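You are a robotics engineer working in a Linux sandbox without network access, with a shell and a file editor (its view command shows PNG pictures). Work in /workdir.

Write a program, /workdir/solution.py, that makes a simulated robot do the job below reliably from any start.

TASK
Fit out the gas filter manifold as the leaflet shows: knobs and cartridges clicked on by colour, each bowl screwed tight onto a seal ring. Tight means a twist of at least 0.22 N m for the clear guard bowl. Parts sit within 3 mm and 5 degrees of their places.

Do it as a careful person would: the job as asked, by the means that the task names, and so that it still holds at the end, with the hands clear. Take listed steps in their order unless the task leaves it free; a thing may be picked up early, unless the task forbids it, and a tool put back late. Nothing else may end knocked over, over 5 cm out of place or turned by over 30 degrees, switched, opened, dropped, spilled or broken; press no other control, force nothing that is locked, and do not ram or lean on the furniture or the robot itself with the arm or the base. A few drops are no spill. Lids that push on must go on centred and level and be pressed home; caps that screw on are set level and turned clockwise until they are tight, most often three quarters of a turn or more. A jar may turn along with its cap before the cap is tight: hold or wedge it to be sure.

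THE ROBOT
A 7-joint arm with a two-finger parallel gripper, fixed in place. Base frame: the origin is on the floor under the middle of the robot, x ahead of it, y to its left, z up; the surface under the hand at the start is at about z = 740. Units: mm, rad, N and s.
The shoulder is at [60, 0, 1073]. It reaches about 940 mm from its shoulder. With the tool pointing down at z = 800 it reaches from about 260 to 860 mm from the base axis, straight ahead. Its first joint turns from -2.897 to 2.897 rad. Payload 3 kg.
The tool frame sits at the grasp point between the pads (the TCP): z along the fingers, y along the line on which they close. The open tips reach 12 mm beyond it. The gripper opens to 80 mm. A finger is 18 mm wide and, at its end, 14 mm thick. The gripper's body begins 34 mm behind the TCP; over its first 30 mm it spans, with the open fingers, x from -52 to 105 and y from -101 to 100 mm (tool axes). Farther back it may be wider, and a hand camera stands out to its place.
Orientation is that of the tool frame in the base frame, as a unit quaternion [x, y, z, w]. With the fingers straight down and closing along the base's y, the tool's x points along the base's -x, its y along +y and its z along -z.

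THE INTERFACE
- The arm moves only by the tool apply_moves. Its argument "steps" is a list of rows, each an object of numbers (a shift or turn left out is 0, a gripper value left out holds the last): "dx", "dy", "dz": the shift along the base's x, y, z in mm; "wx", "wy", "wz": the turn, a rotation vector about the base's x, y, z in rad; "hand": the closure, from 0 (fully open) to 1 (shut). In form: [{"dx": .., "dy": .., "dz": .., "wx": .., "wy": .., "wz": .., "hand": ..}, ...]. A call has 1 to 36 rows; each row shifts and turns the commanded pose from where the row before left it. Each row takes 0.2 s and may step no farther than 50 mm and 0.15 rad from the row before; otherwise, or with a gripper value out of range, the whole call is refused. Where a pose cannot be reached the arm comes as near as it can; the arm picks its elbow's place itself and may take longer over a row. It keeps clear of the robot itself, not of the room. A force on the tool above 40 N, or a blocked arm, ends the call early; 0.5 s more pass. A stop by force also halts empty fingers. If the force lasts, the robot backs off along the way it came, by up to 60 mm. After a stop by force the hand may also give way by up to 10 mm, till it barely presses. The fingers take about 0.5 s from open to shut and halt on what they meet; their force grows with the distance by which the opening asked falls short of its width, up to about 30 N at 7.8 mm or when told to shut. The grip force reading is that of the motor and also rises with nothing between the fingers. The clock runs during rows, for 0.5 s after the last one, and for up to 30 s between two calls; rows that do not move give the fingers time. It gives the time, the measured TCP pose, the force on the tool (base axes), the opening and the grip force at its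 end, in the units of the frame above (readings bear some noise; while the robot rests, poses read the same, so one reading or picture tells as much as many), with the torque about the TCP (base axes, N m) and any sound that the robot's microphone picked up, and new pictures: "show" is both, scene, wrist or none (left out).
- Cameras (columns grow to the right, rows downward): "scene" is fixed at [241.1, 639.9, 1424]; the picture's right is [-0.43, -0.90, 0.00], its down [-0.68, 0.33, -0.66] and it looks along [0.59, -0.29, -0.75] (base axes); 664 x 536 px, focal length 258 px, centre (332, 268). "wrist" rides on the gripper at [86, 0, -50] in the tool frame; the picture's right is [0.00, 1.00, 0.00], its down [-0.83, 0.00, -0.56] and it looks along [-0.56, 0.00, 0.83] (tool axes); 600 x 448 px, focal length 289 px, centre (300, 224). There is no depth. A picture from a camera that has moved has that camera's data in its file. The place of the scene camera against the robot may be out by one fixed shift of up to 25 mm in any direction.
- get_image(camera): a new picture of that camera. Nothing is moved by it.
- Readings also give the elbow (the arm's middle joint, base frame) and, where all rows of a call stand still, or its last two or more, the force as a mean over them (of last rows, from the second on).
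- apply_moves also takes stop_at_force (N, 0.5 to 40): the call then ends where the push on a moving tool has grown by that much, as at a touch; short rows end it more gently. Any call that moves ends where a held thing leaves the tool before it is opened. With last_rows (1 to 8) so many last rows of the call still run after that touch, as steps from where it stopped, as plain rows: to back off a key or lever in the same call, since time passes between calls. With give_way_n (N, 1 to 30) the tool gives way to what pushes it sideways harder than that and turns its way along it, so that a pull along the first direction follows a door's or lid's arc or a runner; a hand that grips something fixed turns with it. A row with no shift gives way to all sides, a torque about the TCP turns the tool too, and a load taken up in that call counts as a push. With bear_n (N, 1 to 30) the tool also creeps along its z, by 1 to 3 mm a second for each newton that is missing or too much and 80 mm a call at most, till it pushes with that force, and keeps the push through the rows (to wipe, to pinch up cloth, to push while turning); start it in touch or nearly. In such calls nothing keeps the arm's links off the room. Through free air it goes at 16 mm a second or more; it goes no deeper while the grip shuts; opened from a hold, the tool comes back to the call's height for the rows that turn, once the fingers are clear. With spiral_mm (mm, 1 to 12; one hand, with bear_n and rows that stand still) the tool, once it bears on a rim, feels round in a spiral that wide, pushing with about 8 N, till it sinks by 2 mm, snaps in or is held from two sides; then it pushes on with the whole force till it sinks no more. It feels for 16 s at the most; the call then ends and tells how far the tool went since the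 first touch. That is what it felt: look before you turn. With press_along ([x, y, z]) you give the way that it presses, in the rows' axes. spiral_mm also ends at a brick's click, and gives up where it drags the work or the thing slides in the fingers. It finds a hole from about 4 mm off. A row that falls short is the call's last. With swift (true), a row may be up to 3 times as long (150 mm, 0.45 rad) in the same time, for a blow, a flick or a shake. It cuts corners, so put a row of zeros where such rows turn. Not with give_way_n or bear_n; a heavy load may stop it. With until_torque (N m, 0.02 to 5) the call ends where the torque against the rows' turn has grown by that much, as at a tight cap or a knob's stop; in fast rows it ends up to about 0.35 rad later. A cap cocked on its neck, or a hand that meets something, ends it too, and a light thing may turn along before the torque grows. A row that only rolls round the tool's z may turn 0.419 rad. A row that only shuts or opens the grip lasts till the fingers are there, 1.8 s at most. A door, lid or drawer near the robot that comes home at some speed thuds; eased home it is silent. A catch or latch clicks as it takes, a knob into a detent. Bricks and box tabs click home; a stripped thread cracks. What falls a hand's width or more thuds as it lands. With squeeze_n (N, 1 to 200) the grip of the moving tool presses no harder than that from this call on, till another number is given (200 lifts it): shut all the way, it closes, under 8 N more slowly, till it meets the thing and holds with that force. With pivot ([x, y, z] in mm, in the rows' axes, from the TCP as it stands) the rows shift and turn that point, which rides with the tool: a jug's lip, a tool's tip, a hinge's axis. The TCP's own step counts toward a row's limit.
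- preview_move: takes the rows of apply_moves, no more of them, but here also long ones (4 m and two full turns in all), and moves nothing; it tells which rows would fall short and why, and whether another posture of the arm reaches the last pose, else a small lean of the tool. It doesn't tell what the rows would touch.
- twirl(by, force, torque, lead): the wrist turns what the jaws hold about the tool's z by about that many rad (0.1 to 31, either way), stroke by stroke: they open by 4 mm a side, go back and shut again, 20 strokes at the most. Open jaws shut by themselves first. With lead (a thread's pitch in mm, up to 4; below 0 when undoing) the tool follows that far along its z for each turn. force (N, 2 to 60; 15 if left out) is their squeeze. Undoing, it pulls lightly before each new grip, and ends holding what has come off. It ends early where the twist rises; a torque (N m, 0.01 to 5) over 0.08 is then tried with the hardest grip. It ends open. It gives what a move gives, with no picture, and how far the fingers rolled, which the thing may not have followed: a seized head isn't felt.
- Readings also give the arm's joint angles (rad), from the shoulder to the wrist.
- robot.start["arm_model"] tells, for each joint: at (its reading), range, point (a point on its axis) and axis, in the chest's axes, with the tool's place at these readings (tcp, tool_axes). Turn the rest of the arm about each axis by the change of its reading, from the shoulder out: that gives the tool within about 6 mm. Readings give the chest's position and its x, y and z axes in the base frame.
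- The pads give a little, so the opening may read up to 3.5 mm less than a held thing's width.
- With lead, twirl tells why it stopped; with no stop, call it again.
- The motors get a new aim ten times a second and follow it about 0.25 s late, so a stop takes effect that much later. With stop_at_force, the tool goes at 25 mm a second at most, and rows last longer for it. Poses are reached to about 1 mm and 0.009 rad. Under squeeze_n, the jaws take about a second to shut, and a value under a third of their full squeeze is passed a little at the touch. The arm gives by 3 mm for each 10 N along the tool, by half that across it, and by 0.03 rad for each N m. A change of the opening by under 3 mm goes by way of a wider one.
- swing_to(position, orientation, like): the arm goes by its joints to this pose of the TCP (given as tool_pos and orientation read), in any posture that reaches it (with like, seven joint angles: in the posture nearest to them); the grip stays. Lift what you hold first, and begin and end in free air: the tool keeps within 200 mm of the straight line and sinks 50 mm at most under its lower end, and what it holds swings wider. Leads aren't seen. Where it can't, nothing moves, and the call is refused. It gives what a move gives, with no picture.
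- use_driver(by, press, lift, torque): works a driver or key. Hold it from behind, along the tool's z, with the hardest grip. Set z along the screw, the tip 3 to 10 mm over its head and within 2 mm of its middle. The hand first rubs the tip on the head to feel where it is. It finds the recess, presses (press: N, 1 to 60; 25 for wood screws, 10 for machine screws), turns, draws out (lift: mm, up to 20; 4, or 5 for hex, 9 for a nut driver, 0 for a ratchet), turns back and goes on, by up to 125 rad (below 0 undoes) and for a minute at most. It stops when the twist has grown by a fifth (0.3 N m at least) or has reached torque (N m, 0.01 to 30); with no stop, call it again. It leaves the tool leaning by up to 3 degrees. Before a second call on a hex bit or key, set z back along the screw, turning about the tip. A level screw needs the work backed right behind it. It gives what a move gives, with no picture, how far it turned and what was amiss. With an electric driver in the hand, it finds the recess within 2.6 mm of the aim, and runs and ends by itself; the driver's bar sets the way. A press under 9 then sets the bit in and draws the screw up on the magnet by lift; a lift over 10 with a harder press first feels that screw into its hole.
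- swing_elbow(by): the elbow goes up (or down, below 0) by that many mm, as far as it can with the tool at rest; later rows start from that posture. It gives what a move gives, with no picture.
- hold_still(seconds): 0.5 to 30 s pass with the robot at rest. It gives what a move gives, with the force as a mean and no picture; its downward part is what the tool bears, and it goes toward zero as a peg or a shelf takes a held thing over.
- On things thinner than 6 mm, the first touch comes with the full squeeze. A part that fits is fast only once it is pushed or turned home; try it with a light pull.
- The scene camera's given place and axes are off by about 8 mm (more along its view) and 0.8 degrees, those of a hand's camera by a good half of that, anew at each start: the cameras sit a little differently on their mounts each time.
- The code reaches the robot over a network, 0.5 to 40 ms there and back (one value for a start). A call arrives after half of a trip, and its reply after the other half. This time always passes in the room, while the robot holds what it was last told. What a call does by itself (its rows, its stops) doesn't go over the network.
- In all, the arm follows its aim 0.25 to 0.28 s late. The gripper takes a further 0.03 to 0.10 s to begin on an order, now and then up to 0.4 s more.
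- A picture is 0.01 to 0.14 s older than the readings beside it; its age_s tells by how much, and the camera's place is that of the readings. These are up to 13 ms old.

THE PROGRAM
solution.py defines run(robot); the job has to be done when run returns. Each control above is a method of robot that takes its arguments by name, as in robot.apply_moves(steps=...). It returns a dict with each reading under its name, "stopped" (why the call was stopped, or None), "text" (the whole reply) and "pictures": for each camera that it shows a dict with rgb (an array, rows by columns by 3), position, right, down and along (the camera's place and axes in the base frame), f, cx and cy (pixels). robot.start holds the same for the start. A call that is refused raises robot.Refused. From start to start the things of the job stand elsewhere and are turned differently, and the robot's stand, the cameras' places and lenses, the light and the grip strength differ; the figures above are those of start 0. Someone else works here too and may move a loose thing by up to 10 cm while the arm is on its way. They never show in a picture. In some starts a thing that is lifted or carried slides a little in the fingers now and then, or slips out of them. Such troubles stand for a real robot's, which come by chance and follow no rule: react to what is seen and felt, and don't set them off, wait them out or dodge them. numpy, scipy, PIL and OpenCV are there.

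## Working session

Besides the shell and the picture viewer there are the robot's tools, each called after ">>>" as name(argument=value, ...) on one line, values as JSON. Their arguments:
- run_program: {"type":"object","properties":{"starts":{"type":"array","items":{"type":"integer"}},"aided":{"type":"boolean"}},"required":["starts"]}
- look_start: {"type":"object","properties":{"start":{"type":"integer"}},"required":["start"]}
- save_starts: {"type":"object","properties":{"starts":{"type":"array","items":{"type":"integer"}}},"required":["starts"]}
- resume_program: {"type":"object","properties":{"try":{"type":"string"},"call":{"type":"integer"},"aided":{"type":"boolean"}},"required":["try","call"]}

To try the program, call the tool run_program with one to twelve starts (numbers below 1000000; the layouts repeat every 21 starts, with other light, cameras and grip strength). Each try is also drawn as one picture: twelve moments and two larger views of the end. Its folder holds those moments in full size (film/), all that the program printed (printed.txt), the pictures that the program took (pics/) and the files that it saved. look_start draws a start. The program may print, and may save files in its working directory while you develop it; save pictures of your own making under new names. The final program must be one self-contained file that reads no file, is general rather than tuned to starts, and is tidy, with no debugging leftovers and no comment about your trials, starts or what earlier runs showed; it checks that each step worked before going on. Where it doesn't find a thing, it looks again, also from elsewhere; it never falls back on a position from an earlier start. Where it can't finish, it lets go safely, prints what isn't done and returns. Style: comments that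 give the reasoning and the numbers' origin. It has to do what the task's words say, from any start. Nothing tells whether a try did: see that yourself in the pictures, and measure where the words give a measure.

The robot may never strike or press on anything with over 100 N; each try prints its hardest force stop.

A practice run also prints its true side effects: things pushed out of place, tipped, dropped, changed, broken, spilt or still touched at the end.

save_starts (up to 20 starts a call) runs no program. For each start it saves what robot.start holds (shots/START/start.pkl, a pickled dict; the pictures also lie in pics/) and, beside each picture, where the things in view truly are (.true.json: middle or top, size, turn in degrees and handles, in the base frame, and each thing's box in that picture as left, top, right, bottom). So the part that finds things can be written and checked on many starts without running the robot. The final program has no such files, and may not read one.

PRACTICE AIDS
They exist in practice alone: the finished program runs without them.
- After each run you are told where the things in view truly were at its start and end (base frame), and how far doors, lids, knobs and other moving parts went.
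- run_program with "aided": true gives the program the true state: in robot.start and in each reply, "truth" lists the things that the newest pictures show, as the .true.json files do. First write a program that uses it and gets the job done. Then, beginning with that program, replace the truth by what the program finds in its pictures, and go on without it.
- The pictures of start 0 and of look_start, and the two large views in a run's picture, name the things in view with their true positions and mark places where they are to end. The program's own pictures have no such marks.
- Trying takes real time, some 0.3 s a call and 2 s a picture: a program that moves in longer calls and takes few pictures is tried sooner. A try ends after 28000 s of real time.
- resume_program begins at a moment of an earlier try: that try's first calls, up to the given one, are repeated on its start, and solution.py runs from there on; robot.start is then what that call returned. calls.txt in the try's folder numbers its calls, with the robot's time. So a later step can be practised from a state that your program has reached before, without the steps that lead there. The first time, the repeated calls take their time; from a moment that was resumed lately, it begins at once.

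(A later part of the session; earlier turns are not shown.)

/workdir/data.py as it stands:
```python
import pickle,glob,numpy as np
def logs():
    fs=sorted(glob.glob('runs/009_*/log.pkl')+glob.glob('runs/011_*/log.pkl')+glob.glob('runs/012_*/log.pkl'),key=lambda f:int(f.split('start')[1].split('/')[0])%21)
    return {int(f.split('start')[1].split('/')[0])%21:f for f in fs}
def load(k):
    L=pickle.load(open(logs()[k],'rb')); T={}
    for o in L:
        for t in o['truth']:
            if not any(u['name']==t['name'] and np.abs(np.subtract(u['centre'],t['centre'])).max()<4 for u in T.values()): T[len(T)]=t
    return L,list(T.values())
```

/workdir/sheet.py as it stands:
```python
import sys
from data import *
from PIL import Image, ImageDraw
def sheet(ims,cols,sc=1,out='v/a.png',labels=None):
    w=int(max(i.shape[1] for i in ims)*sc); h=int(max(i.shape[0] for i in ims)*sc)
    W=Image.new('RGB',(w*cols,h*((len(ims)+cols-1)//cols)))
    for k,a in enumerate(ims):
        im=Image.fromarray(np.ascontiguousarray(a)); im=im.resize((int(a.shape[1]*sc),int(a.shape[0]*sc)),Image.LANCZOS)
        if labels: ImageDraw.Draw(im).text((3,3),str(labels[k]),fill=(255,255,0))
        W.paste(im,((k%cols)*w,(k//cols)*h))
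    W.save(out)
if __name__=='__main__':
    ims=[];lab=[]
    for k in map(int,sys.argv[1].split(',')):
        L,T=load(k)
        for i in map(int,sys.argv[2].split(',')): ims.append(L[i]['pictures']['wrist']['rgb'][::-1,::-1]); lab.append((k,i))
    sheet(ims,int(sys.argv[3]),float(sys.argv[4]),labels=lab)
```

```bash
cd /workdir && cat src/7_hand.py
```

```text
# ---------------------------------------------------------------------------
# Choosing grips and places that keep the hand clear
# ---------------------------------------------------------------------------

GAP = 6.5     # between an open finger and the part: twice what eye and arm may be out together
HOVER = 110   # from this far above its goal the camera has the goal in the middle of the picture
CRUISE = TABLE + 160  # over the tallest thing that may have been moved: a bowl on the manifold, at 149
SPINS = yawed(np.arange(24) * np.pi / 12)

# Where the pads take a part, the best first: heights along its axis, and how far beyond
# the TCP that point lies. The tips end 12.3 beyond it, so 11 picks a ring off the table.
HOLDS = {"knob": ((8.5, 12), (6.5, 9)), "ring": ((2,), (8.3, 9.5, 11.2)),
         "cartridge": ((82, 47, 20), (3, 7)), "bowl": ((108, 60, 30), (2, 6))}


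def box_skin(low, high, step):
    points = grid(*(span(a, b, step) for a, b in zip(low, high)))
    return points[((points == low) | (points == high)).any(1)]


# Palm, its back, a plug, the camera with its bracket and the last link, as the
# scene camera shows them. Each is taken 4 mm larger, since it swings wider than the tips.
BODY = np.concatenate([box_skin(np.subtract(low, 4), np.add(high, 4), 11) for low, high in (
    ((-24, -102, -50), (24, 102, -34)), ((-32, -104, -100), (32, 104, -50)), ((-53, -22, -70), (-20, 22, -43)),
    ((70, -20, -90), (97, 20, -45)), ((25, -20, -90), (114, 20, -55)), ((-50, -95, -170), (50, 50, -100)))])
WRIST = 50 * unit(box_skin((-1, -1, -1), (1, 1, 1), 0.7))


def hand_skin(opening):
    return np.concatenate([BODY, *(box_skin(low, high, 4) for low, high in finger_boxes(opening))])


def opening_for(shape):
    return 2 * (shape.radius + GAP)


def grips_for(shape):
    """The ways to hold a part, as its poses in the tool frame, with a cost for each.

    The pads close square to the axis; the fingers may lie at any slant to it.
    """
    grips, costs = [], []
    heights, depths = HOLDS[shape.kind]
    for slant, height, depth in grid(np.arange(-11, 13) * np.pi / 12, heights, depths):
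        R = turn([0, slant, 0]) @ DOWN
        grip = Thing(shape, depth * UP - height * R[:, 2], R)
        if not grip.covers(BODY, 0).any() and (shape.kind != "ring" or abs(slant) < 0.3):
            lever = abs(height - shape.length / 2) * abs(np.sin(slant))  # lets the weight twist it in the pads
            grips.append(grip)
            costs.append(lever / 80 + 0.1 * (depth - depths[0]) + 0.1 * (height != heights[0]))
    return grips, np.array(costs)


class Planner:
    """Judges hand poses against a height map of everything but the part being handled.

    The hand always comes and goes straight up, so a pose that is clear has a clear way too.
    """

    def __init__(self, scene, model, part=None):
        self.scene, self.model, self.plan, self.part = scene, model, scene.plan, part
        self.heights = np.maximum(scene.relief([scene.manifold, *scene.boards, *scene.others(part)]), scene.heaps)
        # Sideways room: 2 mm is needed, 6 and 14 are welcome, and 30 is kept while travelling.
        self.widened = {room: cv2.dilate(self.heights, self.plan.disc(room)) for room in (2, 6, 14, 30)}

    def depths(self, skin, p, R, room):
        """How deep each point of a skin lies in the widened map, for rows of poses."""
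        points = p[:, None] + skin @ R.transpose(0, 2, 1)
        return self.widened[room][self.plan.cells(points)] - points[..., 2]

    def wrist_depth(self, q):
        joints = self.model.forward(q)[0]
        balls = np.stack([(joints[:, 3] + 2 * joints[:, 5]) / 3, joints[:, 5], joints[:, 6]], 1)
        points = (balls[:, :, None] + WRIST).reshape(len(q), -1, 3)
        return (self.widened[30][self.plan.cells(points)] - points[..., 2]).max(1) + 25

    def ways(self, start, goal, skin):
        """Yields paths in polar form that rise 25 mm clear of all: straight, then with the arm drawn in.

        They keep to the cruising height as well; only where the arm does not reach so high is that given up.
        """
        ends = self.model.polar(*start), self.model.polar(*goal)
        drawn_in = [[end[0], 500, max(end[2], TABLE + 200), 0, 0, end[5]] for end in ends]
        for floor in (CRUISE, TABLE):
            for corners in (ends, (ends[0], *drawn_in, ends[1])):
                path = np.concatenate([np.linspace(a, b, 60) for a, b in zip(corners, corners[1:])])
                p, R = self.model.pose(path)
                rise = np.max([self.depths(skin, p, R, 30).max(1) + 25, self.wrist_depth(self.model.solve(p, R)[0]),
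                               floor - p[:, 2] - (R[:, 2] @ skin.T).min(1)], 0)
                z = ndimage.maximum_filter1d(p[:, 2] + np.maximum(rise, 0), 7, mode="nearest")
                path[:, 2] = np.minimum(np.maximum.accumulate(z), np.maximum.accumulate(z[::-1])[::-1])  # one hump
                yield path

    def judge(self, p, R, drop):
        """Cost of rows of hand poses. drop: how far above its pose the fingers may be stopped."""
        skin = hand_skin(opening_for(self.part.shape))
        sunk = self.depths(skin, p, R, 2).max(1)
        cost, free = np.full(len(p), np.inf), sunk < drop
        if free.any():
            p, R = p[free], R[free]
            q, strain = self.model.solve(p, R)
            crowded = sum(np.sqrt(np.sum(self.depths(skin, p, R, room) > 3, 1)) for room in (6, 14))
            cost[free] = (strain + self.model.solve(p + HOVER * UP, R)[1] + np.where(self.wrist_depth(q) > 0, np.inf, 0)
                          + crowded / 10 + 0.1 * np.maximum(sunk[free] + 2 - max(drop, 0), 0)
                          + 2 * (1 + R[:, 2, 2]) + 3 * np.abs(R[:, 2, 1]) + 0.1 * np.abs(q[:, 6]))
            for failed_p, failed_R in self.scene.failures:
                cost[free] += 2 * ((norm(p - failed_p) < 15) & (norm(rotvec(R @ failed_R.T)) < 0.4))
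        return cost

    def reach(self, grips, p, R, drop):
        """For each grip (rows) and each pose of the part (columns): the least cost, and the tool's axes for it."""
        grip_p, grip_R = np.array([grip.p for grip in grips]), np.array([grip.R.T for grip in grips])
        tool_R = (R[:, None] @ SPINS) @ grip_R[:, None, None]
        tool_p = p[:, None] - np.einsum("gksij,gj->gksi", tool_R, grip_p)
        # Beyond 0.9 rad of lean the palm comes lower than the tips; the pads close about level.
        tried = np.argwhere((tool_R[..., 2, 2] < -np.cos(0.9)) & (np.abs(tool_R[..., 2, 1]) < 0.27))
        cost = np.full(tool_p.shape[:3], np.inf)
        for first in range(0, len(tried), 400):
            some = tuple(tried[first:first + 400].T)
            cost[some] = self.judge(tool_p[some], tool_R[some], drop)
        best = cost.argmin(2)[..., None, None, None]
        return cost.min(2), np.take_along_axis(tool_R, best, 2)[:, :, 0]

    def spots(self):
        """Up to three roomy places on the bare table, half way out, where the arm is nimblest."""
        room = distance_to((self.heights > TABLE) | ~self.scene.bare, self.plan)
        points = self.plan.points(np.indices(room.shape).transpose(1, 2, 0))
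        radius = norm(points - self.model.shoulder[:2])
        merit = np.minimum(room, 110) - 0.25 * np.abs(radius - 500) - 0.12 * norm(points - self.scene.manifold.p[:2])
        merit[(room < self.part.shape.length / 2 + 25) | (radius > 700)] = -np.inf
        spots = []
        while len(spots) < 3 and np.isfinite(merit.max()):
            spots.append(np.r_[points[np.unravel_index(merit.argmax(), merit.shape)], TABLE])
            merit[norm(points - spots[-1][:2]) < 70] = -np.inf
        return np.reshape(spots, (-1, 3))

    def rests(self, spots, tilt):
        """Poses of the part on the spots, tipped by that angle toward each of twelve sides."""
        shape = self.part.shape
        axes = np.tile(SPINS[::2 if tilt else 24] @ [np.sin(tilt), 0, np.cos(tilt)], (len(spots), 1))
        p = np.repeat(spots, 12 if tilt else 1, 0) - shape.length / 2 * axes
        p[:, 2] += TABLE - lowest(shape, p, axes)
        return p, frame_along(axes)

    def stands(self, grips, spots):
        """Poses, costs and tool axes for standing the part up. A knob is so squat that it may be let go tipped."""
        tilts = (0, 0.3, 0.55) if self.part.shape.kind == "knob" else (0,)
        p, R = map(np.concatenate, zip(*(self.rests(spots, tilt) for tilt in tilts)))
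        cost, tool = self.reach(grips, p, R, 5)
        return p, R, cost + 4 * angle_between(R[:, :, 2], UP), tool

    def goals(self, grips, seat):
        """Yields where the part can go, the best first: a name, its poses, and costs and tool axes by grip."""
        if seat:
            cost, tool = self.reach(grips, seat.p[None], seat.R[None], 3)
            slant = np.array([[angle_between(grip.axis, -UP)] for grip in grips])
            yield "seat", seat.p[None], seat.R[None], cost + 4 * slant, tool
        spots = self.spots()
        yield "stand", *self.stands(grips, spots)
        if self.part.shape.kind != "ring":  # last, it is laid so that the next grip can stand it up
            poses = self.rests(spots, np.pi / 2)
            cost, tool = self.reach(grips, *poses, 3)
            next_grips = [grip for grip in grips_for(self.part.shape)[0] if angle_between(grip.axis, -UP) < 1.4]
            last = self.stands(next_grips, spots[:1])[2].min(1, initial=np.inf, keepdims=True)
            yield "lay", *poses, cost + (self.reach(next_grips, *poses, -0.8)[0] + last).min(0), tool

    def choose_grip(self, seat):
        """The grip and the tool's axes that bring the part furthest toward its seat, or None."""
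        part = self.part
        grips, costs = grips_for(part.shape)
        cost, tool = self.reach(grips, part.p[None], frame_along(part.axis)[None], -0.8)
        costs, possible = costs + cost[:, 0], np.flatnonzero(np.isfinite(cost[:, 0]))
        if len(possible):
            for *_, onward, _ in self.goals([grips[k] for k in possible], seat if part.standing else None):
                total = costs[possible] + onward.min(1, initial=np.inf)
                if np.isfinite(total.min()):
                    best = possible[total.argmin()]
                    return grips[best], tool[best, 0]
        return None

    def choose_goal(self, grip, seat):
        """For the grip as it is: the goal's name, the part's pose there and the tool's axes."""
        for name, p, R, cost, tool in self.goals([grip], seat):
            if np.isfinite(cost).any():
                best = cost[0].argmin()
                return name, Thing(grip.shape, p[best], R[best]), tool[0, best]
        raise Trouble(f"there is no place to put the {self.part}")
```

```bash
cd /workdir && cat src/8_job.py
```

```text
# ---------------------------------------------------------------------------
# The job
# ---------------------------------------------------------------------------

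# Headings (from the shoulder's line of sight), slants and distances of the camera.
CALIBRATION = ((0, 0.55, 330), (1.2, 0.55, 290), (1.2, 0.2, 290), (-1.2, 0.2, 290), (-1.2, 0.55, 290))
WIDE = ((-1.1, 0.55, 370), (0, 0.7, 380), (0, 0.25, 370), (1.1, 0.55, 370))
CLOSE = ((-1.3, 0.6, 230), (0, 0.75, 230), (0, 0.2, 230), (1.3, 0.6, 230))
TIGHT = 0.3  # N m: the task's 0.22 with room for the error of the reading
THREAD, PITCH = 6.0, 2.0  # how far a bowl screws down till it meets its ring, and how far in one turn


class Job:
    def __init__(self, robot):
        self.robot, self.arm = robot, Arm(robot)
        self.random = np.random.default_rng(0)
        self.mount = np.zeros(6)
        self.scene = None
        self.part = self.grip = None  # the part in the hand, and its pose in the tool frame
        picture = robot.start["pictures"]["wrist"]
        self.eye = (picture["position"] - self.arm.p) @ self.arm.R
        self.sight = np.array(picture["along"]) @ self.arm.R

    # Moving and looking

    def planner(self, part):
        return Planner(self.scene, self.arm.model, part)

    def travel(self, p, R):
        """To a pose, or to as near above it as leaves room all round."""
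        arm, skin = self.arm, hand_skin(self.arm.width)
        if self.part:
            skin = np.r_[skin, self.grip.skin(8)]
        if not any(map(arm.sweep, self.planner(self.part).ways((arm.aim_p, arm.aim_R), (p, R), skin))):
            raise Trouble("the arm finds no way there")

    def lower(self, by):
        """Straight down among things. A touch sends the hand back up, to see what has changed."""
        arm = self.arm
        if by > 0 and arm.shift(-by * UP, step=5, stop_at_force=5):
            self.check_grip()
            self.scene.failures.append((arm.p, arm.R))
            arm.shift(20 * UP, step=5)
            self.hunt(arm.p)
            raise Trouble("the hand touched something on its way down")

    def look(self):
        """A picture from the hand. It also shows whether a held part has slid."""
        arm, part, grip = self.arm, self.part, self.grip
        arm.shift(np.zeros(3), show="wrist")  # a row at rest, since a picture is older than the readings
        view = View(arm.reply["pictures"]["wrist"], arm, self.mount)
        if part:
            part.p, part.R = arm.p + arm.R @ grip.p, arm.R @ grip.R
            slide = search_slide(part, view, arm.R[:, 1])
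            part.p, grip.p = part.p + slide, grip.p + slide @ arm.R
            view.in_front.append(part.skin(8))
            view.remount(self.mount)
        return view

    def look_round(self, target, vantages):
        """Pictures of a point from several sides; flatter ones where the arm does not reach over it."""
        model, views = self.arm.model, []
        bearing = model.polar(target, DOWN)[0]
        for heading, slant, distance in vantages:
            tips = np.arctan2(-self.sight[0], self.sight[2]) - slant - span(0, 0.9, 0.1)
            R = yawed(bearing + heading) @ turn(np.outer(tips, [0, 1, 0])) @ DOWN
            p = target - R @ (self.eye + distance * self.sight)
            for easy in np.flatnonzero(model.solve(p, R)[1] < 1)[:1]:
                try:
                    self.travel(p[easy], R[easy])
                    views.append(self.look())
                except Trouble as trouble:
                    print(f"One view is left out: {trouble}.")
        return views

    # Finding

    def find_manifold(self):
        """Pans over the table till the manifold shows; seen from five sides it also calibrates the camera."""
        arm = self.arm
        for bearing in (None, 0.5, 1.0, -0.5, 0, -1.0, 1.5, -1.5):
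            if bearing is not None:  # at a height that clears the leaflet
                path = np.linspace(arm.model.polar(arm.aim_p, arm.aim_R), [bearing, 480, 0, 0, 0, 0], 40)
                path[:, 2] = TABLE + 320
                arm.sweep(path)
            value, found = search_manifold(self.look(), self.random)
            if value < 0.45:  # other things reach 0.3
                continue
            found.p[2] = TABLE
            self.scene = self.scene or Scene(found, self.random)
            self.scene.manifold = found
            self.scene.move_fitted()
            views = self.look_round(found.at(0, 0, DECK), CALIBRATION)
            if len(views) > 2 and fit(found, views, leeway([20, 20, 0], [0, 0, 0.05]), self.scene.parts,
                                      reaches=(12, 9, 6, 4, 3, 2, 2, 2), mount=self.mount).min() > 0.45:
                self.scene.move_fitted()
                return views
        raise Trouble("the manifold is not to be found")

    def survey(self):
        """Maps the table: the parts lie about the boards on either side of the manifold."""
        views = self.find_manifold()
        for side in (-1, 1):
            views += self.look_round(self.scene.manifold.at(20, 330 * side, 60), WIDE[::-side])
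        self.scene.map_table(views)
        for shape, count in self.missing():
            self.scene.find_parts(shape, count, views)

    def missing(self):
        """Shapes of which parts are not accounted for, and how many; the plainest to see first."""
        needed = [(make(colour), 1) for make in (cartridge, knob) for colour in STATIONS] + [(ring(), 3), (bowl(), 3)]
        known = [(part.shape.kind, part.shape.colour) for part in self.scene.parts]
        counts = [(shape, count - known.count((shape.kind, shape.colour))) for shape, count in needed]
        return [(shape, count) for shape, count in counts if count > 0]

    def hunt(self, near):
        """Checks the loose parts about a point and looks for missing ones: there first, then all over the table."""
        scene, near = self.scene, np.r_[near[:2], TABLE + 30]
        places = sorted((scene.manifold.at(x, y, 30) for x in (-150, 80) for y in (-450, -150, 150, 450)),
                        key=lambda place: norm(place - near))
        for place, vantages in [(near, CLOSE), (near, WIDE[::-1]), *((place, WIDE) for place in places)]:
            views = self.look_round(place, vantages)
            if len(views) < 2:
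                continue
            for part in scene.loose():
                seeing = [view for view in views if view.sees(part.middle)]
                nearby = part is not self.part and len(seeing) > 1 and norm(part.middle - place) < 220
                if nearby and scene.likeness(part, seeing) < 0.35:
                    scene.parts.remove(part)
            known = len(scene.parts)
            for shape, count in self.missing():
                scene.find_parts(shape, count, views)
            for part in scene.parts[known:]:
                part.views = views if vantages is CLOSE and norm(part.middle - near) < 130 else []
            if not self.missing():
                return

    def find_again(self, part):
        """Forgets where a part was thought to be, and looks for it from there."""
        self.scene.parts.remove(part)
        self.hunt(part.middle)

    def measure_manifold(self, views):
        """It stands loose, so it is measured anew before and after each part goes on."""
        scene, stand = self.scene, self.scene.manifold
        fits = []
        for reaches in ((3, 2, 2), (10, 7, 5, 3, 2, 2)):  # the wide search alone may take shadows for edges
            moved = Thing(stand.shape, stand.p, stand.R)
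            share = fit(moved, views, leeway([3, 3, 0], [0, 0, 0.02]), scene.others(self.part), reaches=reaches)[-1]
            fits.append((share, moved))
        share, moved = max(fits, key=lambda pair: pair[0])
        if share < 0.35:
            self.find_manifold()
            raise Trouble("the manifold was not where it had been")
        scene.manifold = moved
        scene.move_fitted()

    # Picking up

    def next_move(self, kind):
        """The part to take next, with its grip: one in the way, else one that is due; else a neighbour of these."""
        scene, shoulder = self.scene, self.arm.model.shoulder
        due = sorted((part for part in scene.loose() if part.shape.kind == kind),
                     key=lambda part: (not part.standing, norm(part.p - shoulder)))
        for wanted in ([part for part in scene.loose() if scene.in_the_way(part)], due):
            gaps = {other: min(norm(other.middle - part.middle) for part in wanted)
                    for other in scene.loose() if wanted and other not in wanted}
            neighbours = sorted((other for other in gaps if gaps[other] < 170), key=lambda other: gaps[other] - other.middle[2])
            for part in wanted + neighbours:
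                if not part.standing and not part.views:  # which way up it lies shows only from near by
                    self.find_again(part)
                    return None
                choice = self.planner(part).choose_grip(self.seat_for(part, kind))
                if choice:
                    return part, *choice
        raise Trouble(f"no {kind} can be gripped")

    def seat_for(self, part, kind):
        """The part as it would sit on the manifold; None if its turn has not come or something lies there."""
        scene = self.scene
        for colour, place in scene.free_seats(kind).items():
            if part.shape.kind == kind and part.shape.colour in (colour, None):
                seat = Thing(part.shape, scene.manifold.at(*place), scene.manifold.R)
                seat.seat = place
                column = seat.p + np.outer(span(0, 100, 5), UP)
                if not any(other.covers(column, part.shape.radius + 3).any() for other in scene.loose() if other is not part):
                    return seat
        return None

    def approach(self, part, grip, R):
        """Brings the open fingers round a part, making sure on the way that it is still there."""
        arm, scene = self.arm, self.scene
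        self.travel(part.p - R @ grip.p + HOVER * UP, R)
        arm.jaws(opening_for(part.shape))
        views = list(part.views)
        for last in (False, True):
            views.append(self.look())
            scene.refine(part, views)
            if scene.likeness(part, views[-1:]) < 0.4:
                self.find_again(part)
                raise Trouble(f"the {part} was not where it had been")
            R = turn(swing(R @ grip.axis, part.axis)) @ R
            p = part.p - R @ grip.p
            arm.align(R)
            arm.settle(np.r_[p[:2], arm.p[2]], 0.8 if last else 2.0)
            if not last:
                self.lower(arm.p[2] - p[2] - 45)  # at 45 the tips are still above the part
        if not arm.shift((p[2] - arm.p[2]) * UP, step=4, stop_at_force=4):
            arm.settle(p, 0.8)
        elif arm.p[2] > p[2] + 3:
            scene.failures.append((p, R))
            arm.shift(20 * UP, step=5)
            self.find_again(part)
            raise Trouble(f"the fingers met something at the {part}")

    def pick(self, part, grip, R):
        arm = self.arm
        self.approach(part, grip, R)
        # The pads will bring the part into the plane between them.
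        axis = unit(part.axis @ arm.R * [1, 0, 1])
        axes = np.c_[np.cross([0, 1, 0], axis), [0, 1, 0], axis]
        self.part, self.grip = part, Thing(part.shape, (part.p - arm.p) @ arm.R * [1, 0, 1], axes)
        arm.jaws(0)
        self.check_grip()
        if arm.shift(15 * UP, step=3, stop_at_force=12):
            self.check_grip()
            self.let_go()
            self.find_again(part)
            raise Trouble(f"the {part} is caught")

    def check_grip(self):
        """The opening reads up to 3.5 mm less than the width held, and a bowl is 5 thinner than its collar."""
        part = self.part
        if part and not -10 < self.arm.width - 2 * part.shape.radius < 2.5:
            self.let_go()
            self.find_again(part)
            raise Trouble(f"the {part} is not in the fingers")

    def let_go(self):
        arm, part = self.arm, self.part
        part.p, part.R, part.views = arm.p + arm.R @ self.grip.p, arm.R @ self.grip.R, []
        self.part = self.grip = None
        arm.jaws(opening_for(part.shape))

    # Putting down

    def put(self, kind):
        """Takes the held part to its seat, or else to a free spot from where the next grip can."""
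        arm, part, grip = self.arm, self.part, self.grip
        seat = self.seat_for(part, kind) if part.standing and part.misses < 2 else None
        name, goal, R = self.planner(part).choose_goal(grip, seat)
        goal, entry = (seat, SEATS[kind][2]) if name == "seat" else (goal, 0)
        self.travel(goal.p - R @ grip.p + (entry + 35) * UP, R)
        views = []
        for last in (False, True):
            self.check_grip()
            views.append(self.look())
            if goal is seat:
                self.measure_manifold(views)
                seat.p = self.scene.manifold.at(*seat.seat)
            if not last:
                arm.settle(np.r_[goal.p[:2], part.p[2]], 1.5, grip.p)
                self.lower(part.p[2] - goal.p[2] - entry - 14)
        if goal is seat:
            arm.settle(seat.p + (entry + 5) * UP, 0.45, grip.p)
            self.seat_part(seat)
        else:
            self.set_down(name)

    def set_down(self, name):
        arm, part = self.arm, self.part
        arm.shift(-22 * UP, step=1.2, stop_at_force=2.5)
        self.check_grip()
        self.let_go()
        part.standing = name == "stand"
        if part.standing:
            part.p, part.R = np.r_[part.middle[:2], TABLE], np.eye(3)
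        arm.shift(45 * UP, step=8)
        if part.misses > 1:  # it may be the wrong way up
            self.find_again(part)

    # Fitting

    def above(self, seat):
        """How far the held part still is from its seat."""
        return (self.arm.p + self.arm.R @ self.grip.p - seat.p)[2]

    def press(self, seat, force, step=1.0):
        """Down till the part bears with that force, or would be home: the arm gives 0.3 mm for each newton."""
        self.arm.shift(-(self.above(seat) + 0.3 * force + 4) * UP, step=step, stop_at_force=force)
        self.check_grip()
        return self.arm.heard

    def feel(self):
        """From a rim, feels round for the hole."""
        self.arm.shift(np.zeros(3), bear_n=9, spiral_mm=4, press_along=[0, 0, -1])
        self.arm.take_aim()
        self.check_grip()
        return self.arm.heard

    def click_on(self, seat):
        """A knob snaps at 2 N and a cartridge at 10. Unheard, a part is tried with a light pull."""
        force = {"knob": 6, "cartridge": 15}[seat.shape.kind]
        if "snap" in self.press(seat, force, 0.8) or "snap" in self.feel() or "snap" in self.press(seat, force, 0.8):
            return True
        return self.above(seat) < 3 and bool(self.arm.shift(6 * UP, step=0.3, stop_at_force=3.5)) and self.above(seat) < 4

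    def work_on(self, seat):
        """A ring has 0.6 mm of play, and swings in the pads where it catches: it is worked on in small circles."""
        arm, entry = self.arm, SEATS["ring"][2]
        rows = np.arange(32)
        for radius in (1.5, 2.2, 2.8):
            top = arm.aim_p + (entry + 3 - self.above(seat)) * UP
            helix = top + yawed(rows * np.pi / 4)[:, 0] * radius - np.outer(rows * 0.35, UP)
            arm.line(top, step=3)
            if not arm.follow([(p, arm.aim_R) for p in helix], stop_at_force=16):
                arm.line(np.r_[top[:2], arm.aim_p[2]])
            self.press(seat, 7)
            if self.above(seat) < 4.2:  # the tips stop it 2 mm short; caught on one side, it stays at 6
                return True
        return False

    def set_on(self, seat):
        """A bowl comes to rest on its thread 6 mm short of home, but on top of the boss at 8."""
        self.press(seat, 4)
        if self.above(seat) > THREAD + 1.2:
            self.feel()
        return self.above(seat) < THREAD + 4

    def seat_part(self, seat):
        arm, part = self.arm, self.part
        kind = part.shape.kind
        if not {"ring": self.work_on, "bowl": self.set_on}.get(kind, self.click_on)(seat):
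            part.misses += 1
            arm.shift(20 * UP, step=3, stop_at_force=15)
            raise Trouble(f"the {part} did not go onto its seat")
        self.let_go()
        if kind == "bowl":
            self.screw(part, seat)
        part.seat = seat.seat
        self.scene.move_fitted()
        arm.shift(50 * UP, step=8)
        self.check_seat(part)

    def screw(self, part, seat):
        """Turns a bowl that rests on its thread till it is tight. The hand takes it anew, square on the thread's axis."""
        arm = self.arm
        grip = Thing(part.shape, 110 * UP, DOWN)
        part.p, part.R = seat.p + THREAD * UP, seat.R
        if angle_between(arm.R[:, 2], -UP) > 0.05 or arm.p[2] < part.at(0, 0, 100)[2]:
            R = self.planner(part).reach([grip], part.p[None], part.R[None], 0)[1][0, 0]
            arm.shift(45 * UP, step=8)
            self.travel(part.at(0, 0, 155), R)
            self.measure_manifold([self.look()])
            part.p = self.scene.manifold.at(*seat.seat) + THREAD * UP
            arm.settle(np.r_[part.p[:2], arm.p[2]], 0.8)
            self.lower(arm.p[2] - part.at(0, 0, 110)[2])
        arm.settle(part.at(0, 0, 110), 0.4)
        turned = 0
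        for _ in range(4):
            rolled, why = arm.twirl(12, force=25, torque=TIGHT, lead=PITCH)
            turned += rolled
            if "torque" in why and turned * PITCH / (2 * np.pi) > THREAD - 1.5:
                return
        arm.twirl(-min(turned + 2, 31), force=25, lead=-PITCH)  # it is cocked, or the thread has not taken
        arm.jaws(opening_for(part.shape))
        arm.shift(45 * UP, step=8)
        self.find_again(part)
        raise Trouble(f"the {part} did not come tight on its ring")

    def check_seat(self, part):
        """A part that has been let go must show at its seat, within the task's 3 mm."""
        view = self.look()
        self.measure_manifold([view])
        others = [other for other in self.scene.others(part) if not other.seat or other.seat[:2] != part.seat[:2]]
        seen, tilt = Thing(part.shape, part.p, part.R), 0.15 * (part.shape.kind == "ring")
        share = fit(seen, [view], leeway([0.3, 0.3, 4], [tilt, tilt, 0]), others, UP * part.shape.length / 2)[0]
        if share < 0.2 or seen.middle[2] - part.middle[2] > 3:
            self.find_again(part)
            raise Trouble(f"the {part} does not sit right")

    # The whole

    def fit_all(self, kind):
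        """Takes up parts and puts them down till every seat of one kind is filled."""
        for _ in range(24):  # a part may take three moves, and its neighbours some more
            if not self.scene.free_seats(kind):
                return
            try:
                self.check_grip()
                if not self.part:
                    if self.missing():
                        self.hunt(self.scene.manifold.p)
                    move = self.next_move(kind)
                    if not move:
                        continue
                    self.pick(*move)
                self.put(kind)
            except (Trouble, self.robot.Refused) as trouble:
                print(f"Trying again: {trouble}.")
        if self.scene.free_seats(kind):
            raise Trouble(f"the tries at the {kind}s are used up")

    def give_up(self):
        """Puts down what the hand holds: on a free spot if there is one, else where it is."""
        if self.part:
            self.part.standing, self.part.misses = False, 0
            try:
                self.put(None)
            except Trouble:
                if self.part:
                    self.arm.shift(-max(self.arm.p[2] - TABLE, 0) * UP, step=3, stop_at_force=3)
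                    self.let_go()
        for kind in SEATS:
            for colour in self.scene.free_seats(kind) if self.scene else STATIONS:
                print(f"Not done: the {kind} at the {colour} station.")

    def run(self):
        arm = self.arm
        try:
            arm.line(np.r_[arm.p[:2], max(arm.p[2], TABLE + 300)])
            self.survey()
            for kind in SEATS:
                self.fit_all(kind)
            print("Done: all knobs, rings, cartridges and bowls are fitted.")
        except Trouble as trouble:
            print(f"Giving up: {trouble}.")
            self.give_up()
        arm.shift(60 * UP, step=10)


def run(robot):
    Job(robot).run()
```

```bash
cd /workdir && cat dev_spy.py replay.py mk_samples.py t_held.py t_v.py t_seat.py t_like.py t_slide.py; ls runs | tail -30; ls v/*.pkl; nproc
```

```text
# ---- development logging ----
import pickle, traceback, time
LOG=[]; NOTES=[]; STATE={'truth':None,'t':0,'n':0}
def strip(r):
    r=dict(r); r['pictures']={k:{a:b for a,b in v.items() if a!='rgb'} for k,v in r.get('pictures',{}).items()}; return r
def say(*a):
    line=f"[{STATE['n']:4d} {STATE['t']:6.0f}] "+' '.join(str(np.round(x,1).tolist()) if isinstance(x,np.ndarray) else f'{x:.2f}' if isinstance(x,float) else str(x) for x in a)
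    NOTES.append(line)
    if STATE.get('echo'): _print(line)
_print=print
def print(*a):
    say('PRINT',*a)
    if not STATE.get('echo') and str(a[0]).startswith(('Giving','Done')): _print(*a)
class Spy:
    def __init__(s,robot): s.r=robot; s.start=robot.start; s.Refused=robot.Refused; LOG.append(('start',{},strip(robot.start)))
    def __getattr__(s,name):
        def call(**k):
            try: r=getattr(s.r,name)(**k)
            except s.r.Refused as e:
                LOG.append((name,k,str(e))); say('REFUSED',name,str(e)[:200]); raise
            LOG.append((name,k,strip(r))); STATE['n']=len(LOG)-1; STATE['t']=r.get('t',STATE['t']); STATE['w']=r.get('gripper_width',STATE.get('w'))
            if r.get('pictures') and 'truth' in r: STATE['truth']=r['truth']
            if r.get('heard'): say('heard',r['heard'])
            if r.get('stopped') and name!='preview_move': say('stop',name,r['stopped'][:70],np.array(r['contact_force']),'z',float(r['tool_pos'][2]))
            if name=='twirl': say('twirl',r.get('fingers rolled'),r.get('strokes'),np.array(r['tool_pos']),r['ft_torque'])
            if name=='swing_to': say('swing')
            if 'would fall short' in r: say('short',str(r['would fall short'])[:150])
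            return r
        return call
def truth_of(q):
    c=[t for t in STATE['truth'] or [] if t['name'].endswith(q.shape.kind) and (q.shape.colour is None or t['name'].startswith(q.shape.colour))]
    if not c: return ['(no truth)'] if STATE['truth'] else []
    mid=q.middle if q.shape.kind!='manifold' else q.at(0,0,24)
    t=min(c,key=lambda t:norm(mid-t['centre']))
    return ['err',mid-t['centre'],'tilt',round(float(np.degrees(np.arccos(np.clip(q.axis[2],-1,1)))),1),'/',t['tilt']]
def wrap(cls,name,before=None,after=None):
    f=getattr(cls,name)
    def g(s,*a,**k):
        if before: before(s,*a,**k)
        r=f(s,*a,**k)
        if after: after(s,r,*a,**k)
        return r
    setattr(cls,name,g)
def pol(j,p,R):
    o=j.arm.model.polar(p,R); return f"R{o[1]:.0f} out{-o[4]:.1f} sd{o[3]:.1f} roll{o[5]:.1f}"
def mf(j,p): return np.round((p-j.scene.manifold.p)@j.scene.manifold.R)
wrap(Job,'survey',after=lambda j,r:say('SURVEY',len(j.scene.parts),'mount',j.mount[:3],j.mount[3:]*1000,[f'{q}:{np.degrees(np.arccos(np.clip(q.axis[2],-1,1))):.0f}' for q in j.scene.parts if not q.standing]))
wrap(Job,'pick',before=lambda j,q,g,R:say('PICK',q,mf(j,q.middle),'slant',round(np.degrees(np.arctan2(-g.axis[0],-g.axis[2]))),g.p,pol(j,q.p-R@g.p,R)),
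     after=lambda j,r,q,g,R:say(' gripped w',float(j.arm.width),'grip',j.grip.p))
wrap(Job,'hunt',before=lambda j,p:say('HUNT',mf(j,p),[str(Thing(s,0,0)) for s,c in j.missing()]),after=lambda j,r,p:say(' found',j.scene.parts[-1],mf(j,j.scene.parts[-1].middle),j.scene.parts[-1].standing,*truth_of(j.scene.parts[-1]),'missing',len(j.missing())))
wrap(Scene,'likeness',after=lambda s,r,q,v:say('  like',q,float(r),*truth_of(q)))
wrap(Planner,'choose_goal',after=lambda s,r,g,seat:say('GOAL',r[0],np.round((r[1].middle-s.scene.manifold.p)@s.scene.manifold.R),round(float(np.degrees(np.arccos(np.clip(r[1].axis[2],-1,1)))))))
_slide=search_slide
def search_slide(q,v,pads):
    r=_slide(q,v,pads); say('  held',q,'w',float(STATE['w']),'slide',float(r[2]),*truth_of(q)); return r
wrap(Job,'measure_manifold',before=lambda j,v:STATE.update(m=j.scene.manifold.p.copy(),shares=[]),after=lambda j,r,v:say('  manifold moved',j.scene.manifold.p-STATE['m'],'share',np.round(np.array(STATE['shares'])*100),*truth_of(j.scene.manifold)[:2]))
wrap(Job,'seat_part',before=lambda j,s:say('  insert miss',j.arm.p+j.arm.R@j.grip.p-s.p-(SEATS[s.shape.kind][2]+5)*UP),after=lambda j,r,s:say('SEATED',Thing(s.shape,0,0),*STATE['last'],*truth_of(s)))
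wrap(Job,'press',after=lambda j,r,s,*a:say('  above',float(j.above(s))))
wrap(Job,'feel',before=lambda j:say('FEEL'))
_fit=fit
def fit(*a,**k):
    z=a[0].p[2]; r=_fit(*a,**k)
    if len(r): STATE.setdefault('shares',[]).append(r[-1]); STATE['last']=('share',float(r[-1]),'dz',float(a[0].p[2]-z))
    if k.get('mount') is not None: say('calibration shares',np.round(r*100))
    return r
_run=run
def run(robot):
    t0=time.time()
    try: _run(Spy(robot))
    except Exception:
        say(traceback.format_exc()); _print(traceback.format_exc().strip().splitlines()[-1][:150])
    say('END real',time.time()-t0)
    if not STATE.get('echo'):
        pickle.dump(LOG,open('log.pkl','wb')); open('notes.txt','w').write('\n'.join(NOTES)+'\n')
# dev: replay(rundir, upto) re-runs the program on the logged replies; returns its namespace (ns['JOB'] is the Job)
import pickle,glob,os,sys,numpy as np
from PIL import Image
class Stop(BaseException): pass
def load_log(d):
    L=pickle.load(open(d+'/log.pkl','rb')); fs=iter(sorted(glob.glob(d+'/pics/*_wrist.png'),key=lambda f:int(os.path.basename(f).split('_')[0])))
    for n,k,r in L:
        if isinstance(r,dict) and 'wrist' in r['pictures']: r['pictures']['wrist']['file']=next(fs)
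    return L
def rich(r):
    r=dict(r)
    if 'wrist' in r['pictures']:
        p=dict(r['pictures']['wrist']); p['rgb']=np.array(Image.open(p['file']).convert('RGB')); r['pictures']={'wrist':p}
    return r
class Fake:
    class Refused(Exception): pass
    def __init__(s,L,upto): s.L,s.i,s.upto=L,0,upto; s.start=rich(L[0][2])
    def __getattr__(s,name):
        def call(**k):
            s.i+=1
            if s.i>s.upto or s.i>=len(s.L): raise Stop
            n,_,r=s.L[s.i]
            if n!=name: print('DIVERGED at',s.i,n,name); raise Stop
            if isinstance(r,str): raise s.Refused(r)
            return rich(r)
        return call
def replay(d,upto,own=True,echo=True,patch=''):
    src=open(d+'/solution.py').read() if own else ''.join(open(f).read() for f in sorted(glob.glob('/workdir/src/[0-9]*.py'))+['/workdir/dev_spy.py'])
    open('/workdir/_replay.py','w').write(src)
    ns={}; exec(compile(src,'/workdir/_replay.py','exec'),ns); exec(patch,ns); ns['STATE']['echo']=True
    if not echo: ns['_print']=lambda *a:None
    ns['wrap'](ns['Job'],'run',before=lambda j:ns.update(JOB=j))
    try: ns['run'](Fake(load_log(d),upto))
    except Stop: pass
    return ns
# dev: replays runs with their own code and saves the state at every look
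from replay import *
PATCH='''
SAMPLES=[]
def _t(q): return (q.shape.kind,q.shape.colour,q.p.copy(),q.R.copy(),q.standing,q.seat)
def _keep(j,r):
    if j.scene is None or len(j.scene.parts)<11: return
    import inspect
    rep=dict(j.arm.reply); pic=dict(rep['pictures']['wrist']); rep['pictures']={'wrist':pic}
    SAMPLES.append(dict(n=STATE['n'],reply=rep,mount=j.mount.copy(),caller=inspect.stack()[2].function,manifold=_t(j.scene.manifold),parts=[_t(q) for q in j.scene.parts],
        held=j.scene.parts.index(j.part) if j.part else None,grip=_t(j.grip) if j.part else None))
wrap(Job,'look',after=_keep)
'''
for d in sys.argv[1:]:
    ns=replay(d,10**6,echo=False,patch=PATCH)
    S=[s for s in ns['SAMPLES'] if s['caller'] in('put','approach','check_seat','screw')]
    pickle.dump(S,open('v/samples_'+os.path.basename(d)+'.pkl','wb')); print(d,len(ns['SAMPLES']),len(S))
from lib import *
def thing(t):
    k,c,p,R,st,seat=t
    q=Thing({'knob':knob,'cartridge':cartridge}[k](c) if c else {'bowl':bowl,'ring':ring,'manifold':manifold}[k](),p.copy(),R.copy()); q.standing,q.seat=st,seat; return q
def samples(*names):
    for n in names or ('015_start10','015_start2','015_start5'):
        for s in pickle.load(open(f'v/samples_{n}.pkl','rb')): s['run']=n; yield s
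def true_of(s,q):
    mid=q.middle if q.shape.kind!='manifold' else q.at(0,0,24)
    return min((t for t in s['reply']['truth'] if t['name'].endswith(q.shape.kind)),key=lambda t:norm(mid-t['centre']))
if __name__=='__main__':
  import collections
  acc=collections.defaultdict(list)
  for s in samples():
    if s['held'] is None: continue
    v=mkview(s['reply'],s['mount']); a=FakeArm(s['reply']); row=[]
    for up in (0,2.5,5,9):
        q=thing(s['parts'][s['held']]); t=true_of(s,q); q.p=q.p+up*UP
        r=search_held(q,v,a.p,a.R[:,1])
        if r: q.p,q.R=r
        e=q.middle-t['centre']; dt=np.degrees(np.arccos(np.clip(q.axis[2],-1,1)))-t['tilt']; row.append((e[2],norm(e[:2]),dt,r is not None))
        acc[q.shape.kind,up].append(row[-1])
    if max(abs(r[0]) for r in row)>2.6 or max(abs(r[2]) for r in row)>6: print(s['run'],s['n'],q,s['caller'],t['tilt'],np.round(row,1).tolist())
  for k,v in sorted(acc.items()): v=np.array(v); print(k,len(v),'z',v[:,0].mean().round(1),v[:,0].std().round(1),'xy max',v[:,1].max().round(1),'tilt max',np.abs(v[:,2]).max().round(1),'changed',v[:,3].mean().round(2))
from t_held import *
def setup(s,mask=True):
    v=mkview(s['reply'],s['mount']); M=thing(s['manifold']); S=Scene(M,None); S.parts=[thing(t) for t in s['parts']]
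    held=S.parts[s['held']] if s['held'] is not None else None
    if held and mask: v.in_front.append(held.skin(8)); v.remount(s['mount'])
    return v,S,held
def pick(run,n): return min(samples(run),key=lambda s:abs(s['n']-n))
if __name__=='__main__':
    ims=[];lab=[]
    for a in sys.argv[1:]:
        r,n=a.split(':'); s=pick(r,int(n)); v,S,h=setup(s); ims.append(overlay(v,[S.manifold]+[q for q in S.parts if q.seat and q.shape.kind=='ring'])[::-1,::-1]); lab.append((r,s['n'],s['caller']))
    sheet(ims,2,1,labels=lab)
from t_held import *
for s in samples():
    if s['caller']!='check_seat': continue
    v=mkview(s['reply'],s['mount']); a=FakeArm(s['reply'])
    M=thing(s['manifold']); S=Scene(M,None); S.parts=[thing(t) for t in s['parts']]
    for q in S.parts:
        if q.seat and q.seat[0]>0: q.seat=(25.0,*q.seat[1:])
    S.move_fitted(); sh=fit(M,[v],leeway([3,3,0],[0,0,.02]),S.parts,reaches=(3,2,2,2)); S.move_fitted()
    q=max((q for q in S.parts if q.seat),key=lambda q:q.middle[2]*0.01+q.shape.radius*.01-norm((q.p-a.p)[:2])/20)
    t=true_of(s,q); z=span(-4,14,0.5); others=[o for o in S.others(q) if o.seat!=q.seat and not (o.seat and o.seat[:2]==q.seat[:2])]
    sc=likeness(q.shape,q.p+np.outer(z,UP),np.tile(q.R,(len(z),1,1)),[v],1.5)
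    l0=likeness(q.shape,q.p[None],q.R[None],[v],2.5,others)[0]; p0=q.middle.copy()
    f=fit(q,[v],leeway([.3,.3,4],[.15,.15,0] if q.shape.kind=='ring' else 0),others,UP*q.shape.length/2,(6,4,3,2,2))
    print(s['run'][4:],s['n'],q,'true dz',round(t['centre'][2]-p0[2],1),'tilt',t['tilt'],'| like',round(l0,2),'best z',z[sc.argmax()],round(sc.max(),2),'fit dz',round(q.middle[2]-p0[2],1),'tilt',round(np.degrees(np.arccos(min(1,q.axis[2]))),1),'share',f,'| man',sh,M.at(0,0,24)-true_of(s,M)['centre'])
import re,glob,collections,numpy as np
acc=collections.defaultdict(list)
for f in glob.glob('runs/01[58]_*/notes.txt'):
    for l in open(f):
        m=re.search(r'like (?:\w+ )?(ring|knob|bowl|cartridge) (\S+) err \[(.*?)\]',l)
        if m: acc[m[1],bool(np.abs(eval(m[3])).max()<3)].append(float(m[2]))
for k,v in sorted(acc.items()): print(k,len(v),np.sort(v)[:12] if k[1] else np.sort(v)[::-1][:12],np.median(v))
import sys,re,glob,numpy as np
for d in sys.argv[1:]:
    first=None; n=0; out=[]
    for l in open(d+'/notes.txt'):
        if 'PICK' in l: first=None; pk=l[14:].strip()[:60]; n+=1
        m=re.search(r'held (.*?) w (\S+) .* err \[(.*?)\] tilt (\S+) / (\S+)',l)
        if m:
            e=np.array(eval(m[3])); t=float(m[5])-float(m[4])
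            if first is None: first=e,t
            if np.abs(e-first[0]).max()>2 or abs(t)>3.5: out.append(f'   {l[:13]} {pk} first {first[0]} now {e} tilt {m[4]}/{m[5]}')
        if 'PRINT' in l and 'did not go' not in l or 'left the tool' in l or 'thud' in l: out.append('   '+l.strip()[:150])
    print(d,n,'picks'); print('\n'.join(out[:12]))
012_start39
012_start40
012_start41
013_start16
013_start2
014_start0
014_start1
014_start10
014_start11
014_start13
014_start16
014_start19
014_start3
014_start4
014_start6
014_start8
014_start9
015_start10
015_start2
015_start5
016_start2
017_start2
018_start0
018_start14
018_start16
018_start19
018_start3
018_start5
018_start8
018_start9
v/parts0.pkl
v/parts1.pkl
v/parts10.pkl
v/parts11.pkl
v/parts12.pkl
v/parts13.pkl
v/parts14.pkl
v/parts15.pkl
v/parts16.pkl
v/parts17.pkl
v/parts18.pkl
v/parts19.pkl
v/parts2.pkl
v/parts20.pkl
v/parts3.pkl
v/parts4.pkl
v/parts5.pkl
v/parts6.pkl
v/parts7.pkl
v/parts8.pkl
v/parts9.pkl
v/samples_015_start10.pkl
v/samples_015_start2.pkl
v/samples_015_start5.pkl
v/samples_018_start0.pkl
v/samples_018_start14.pkl
v/samples_018_start16.pkl
v/samples_018_start19.pkl
v/samples_018_start5.pkl
v/samples_018_start8.pkl
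v/samples_018_start9.pkl
v/scene0.pkl
v/scene1.pkl
v/scene10.pkl
v/scene11.pkl
v/scene12.pkl
v/scene13.pkl
v/scene14.pkl
v/scene15.pkl
v/scene16.pkl
v/scene17.pkl
v/scene18.pkl
v/scene19.pkl
v/scene2.pkl
v/scene20.pkl
v/scene3.pkl
v/scene4.pkl
v/scene5.pkl
v/scene6.pkl
v/scene7.pkl
v/scene8.pkl
v/scene9.pkl
2
```

View /workdir/start0/pics/000_scene.png

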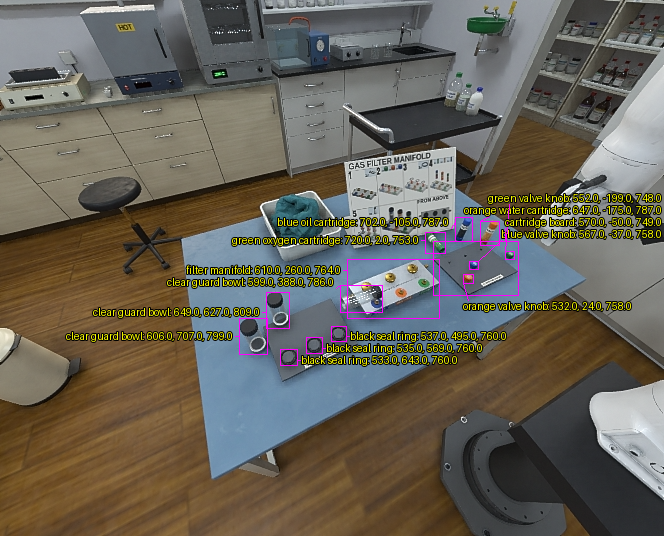

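```bash
cd /workdir && cat lib.py t_parts.py both.sh; ls runs/018_start9/pics | wc -l; grep -n "HUNT\|found\|PRINT" runs/018_start9/notes.txt | cut -c1-170 | head -30
```

```text
# dev: loads src into one namespace
import glob
exec(compile(''.join(open(f).read() for f in sorted(glob.glob('/workdir/src/[0-9]*.py'))),'/workdir/_all.py','exec'))
open('/workdir/_all.py','w').write(''.join(open(f).read() for f in sorted(glob.glob('/workdir/src/[0-9]*.py'))))
from data import logs,load
from sheet import sheet
import time,sys,pickle
np.set_printoptions(precision=2,suppress=True,linewidth=200)
class FakeArm:
    def __init__(s,o): s.p=np.array(o['tool_pos'],float); s.R=Rotation.from_quat(o['orientation']).as_matrix(); s.width=o['gripper_width']
def mkview(o,mount): return View(o['pictures']['wrist'],FakeArm(o),mount)
def overlay(view,things,zoom=1,centre=None,half=None):
    im=view.rgb.copy(); im[~view.open]=im[~view.open]//2+np.uint8([60,0,60])
    x0=y0=0
    if centre is not None:
        c=view.project(centre); x0=int(np.clip(c[0]-half,0,600-2*half)); y0=int(np.clip(c[1]-half,0,448-2*half)); im=im[y0:y0+2*half,x0:x0+2*half]
    im=cv2.resize(im,None,fx=zoom,fy=zoom,interpolation=cv2.INTER_CUBIC)
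    for t in things:
        P,N,S=t.shape.outline(t.p[None],t.R[None],view.eye)
        for u in view.project(P[0][S[0]]):
            u=(u-[x0,y0]+.5)*zoom-.5
            if abs(u).max()<5000: cv2.circle(im,tuple(np.int32(np.round(u*16))),int(16*(0.7 if zoom<2 else 1.3)),(255,255,0) if t.shape.kind!='manifold' else (255,0,255),-1,cv2.LINE_AA,4)
    return im[::-1,::-1]
from lib import *
cal=pickle.load(open('cal.pkl','rb')); out={}
for k in map(int,sys.argv[1:]) if sys.argv[1:] else range(21):
    L,T=load(k); mount,p,R=cal[k]; rng=np.random.default_rng(0)
    V=[mkview(o,mount) for o in L[-13:]]
    S=Scene(Thing(manifold(),p,R),rng); t0=time.time(); S.map_table(V); line=[]; fals=[]
    for shape,n in [(cartridge(c),1) for c in STATIONS]+[(knob(c),1) for c in STATIONS]+[(ring(),3),(bowl(),3)]:
        n0=len(S.parts); S.find_parts(shape,n,V)
        rest=[v for v,q in S.debug if q is not None and q not in S.parts and not any(z.covers(q.middle,5) for z in S.parts)]
        fals.append(max(rest+[0]))
        if len(S.parts)<n0+n: line.append(f'MISSING {shape.kind}')
    for q in S.parts:
        c=[t for t in T if t['name'].endswith(q.shape.kind) and (q.shape.colour is None or t['name'].startswith(q.shape.colour))]
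        t=min(c,key=lambda t:norm(q.middle-t['centre'])); e=norm(q.middle-t['centre']); dt=np.degrees(np.arccos(q.axis[2]))-t['tilt']
        line.append(f"{q.shape.kind[0]}{q.value:.2f}"+(f"[{e:.1f},{dt:.0f}deg,T{t['tilt']}]" if e>1.5 or abs(dt)>3 else ''))
    print(k,' '.join(line),'| false',np.array(fals),round(time.time()-t0),flush=True)
    pickle.dump([(q.shape.kind,q.shape.colour,q.p,q.R) for q in S.parts]+[('board',None,b.p,b.R) for b in S.boards],open(f'v/parts{k}.pkl','wb'))
#!/bin/bash
export OMP_NUM_THREADS=1 OPENBLAS_NUM_THREADS=1; python3 $1 0 1 2 3 4 5 6 7 8 9 10 > v/o1 2>&1 & python3 $1 11 12 13 14 15 16 17 18 19 20 > v/o2 2>&1; wait; cat v/o1 v/o2
258
35:[ 102    181] HUNT [-136.0, -234.0, 15.0] ['orange knob']
38:[ 112    194]  found orange knob [-136.0, -234.0, 14.0] False err [0.4, 0.6, 0.8] tilt 30.10 / 31 missing 0
76:[ 184    344] HUNT [25.0, -88.0, 28.0] ['ring']
79:[ 200    362]  found ring [10.0, 207.0, 9.0] False err [89.1, -111.9, -11.4] tilt 30.10 / 0 missing 0
80:[ 200    362] PRINT Trying again: the ring does not sit right.
81:[ 200    362] HUNT [10.0, 207.0, 9.0] ['ring']
93:[ 240    410]  found ring [-80.0, 318.0, 20.0] True err [-0.8, -1.2, 0.0] tilt 0.00 / 0 missing 0
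97:[ 247    424] HUNT [-81.0, 319.0, 20.0] ['ring']
122:[ 327    526]  found ring [-84.0, 290.0, 35.0] True err [-4.5, -29.3, 14.7] tilt 0.00 / 0 missing 0
123:[ 327    526] PRINT Trying again: the ring was not where it had been.
126:[ 331    534] HUNT [-84.0, 302.0, 37.0] ['ring']
147:[ 386    601]  found ring [-82.0, 388.0, 29.0] False err [-1.8, -4.9, 9.3] tilt 40.70 / 0 missing 0
148:[ 386    601] PRINT Trying again: the ring was not where it had been.
178:[ 447    708] HUNT [-81.0, 388.0, 29.0] ['ring']
183:[ 463    726]  found ring [-78.0, 247.0, 15.0] True (no truth) missing 0
193:[ 483    762] PRINT Trying again: the arm was stopped on its way (stopped in row 5: the held thing left the tool; the commanded pose is now the measured one).
195:[ 484    763] HUNT [-97.0, 33.0, 310.0] ['ring']
196:[ 496    777]  found ring [253.0, 112.0, 8.0] False err [228.4, 111.9, -20.4] tilt 25.70 / 0 missing 0
197:[ 496    777] PRINT Trying again: the ring is not in the fingers.
198:[ 496    777] HUNT [253.0, 112.0, 8.0] ['ring']
199:[ 502    787]  found ring [279.0, 110.0, 63.0] False (no truth) missing 0
200:[ 502    787] PRINT Trying again: no ring can be gripped.
201:[ 502    787] PRINT Trying again: no ring can be gripped.
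202:[ 502    787] PRINT Trying again: no ring can be gripped.
203:[ 502    787] PRINT Trying again: no ring can be gripped.
204:[ 502    787] PRINT Trying again: no ring can be gripped.
205:[ 502    787] PRINT Trying again: no ring can be gripped.
206:[ 502    787] PRINT Trying again: no ring can be gripped.
207:[ 502    787] PRINT Trying again: no ring can be gripped.
208:[ 502    787] PRINT Trying again: no ring can be gripped.
```

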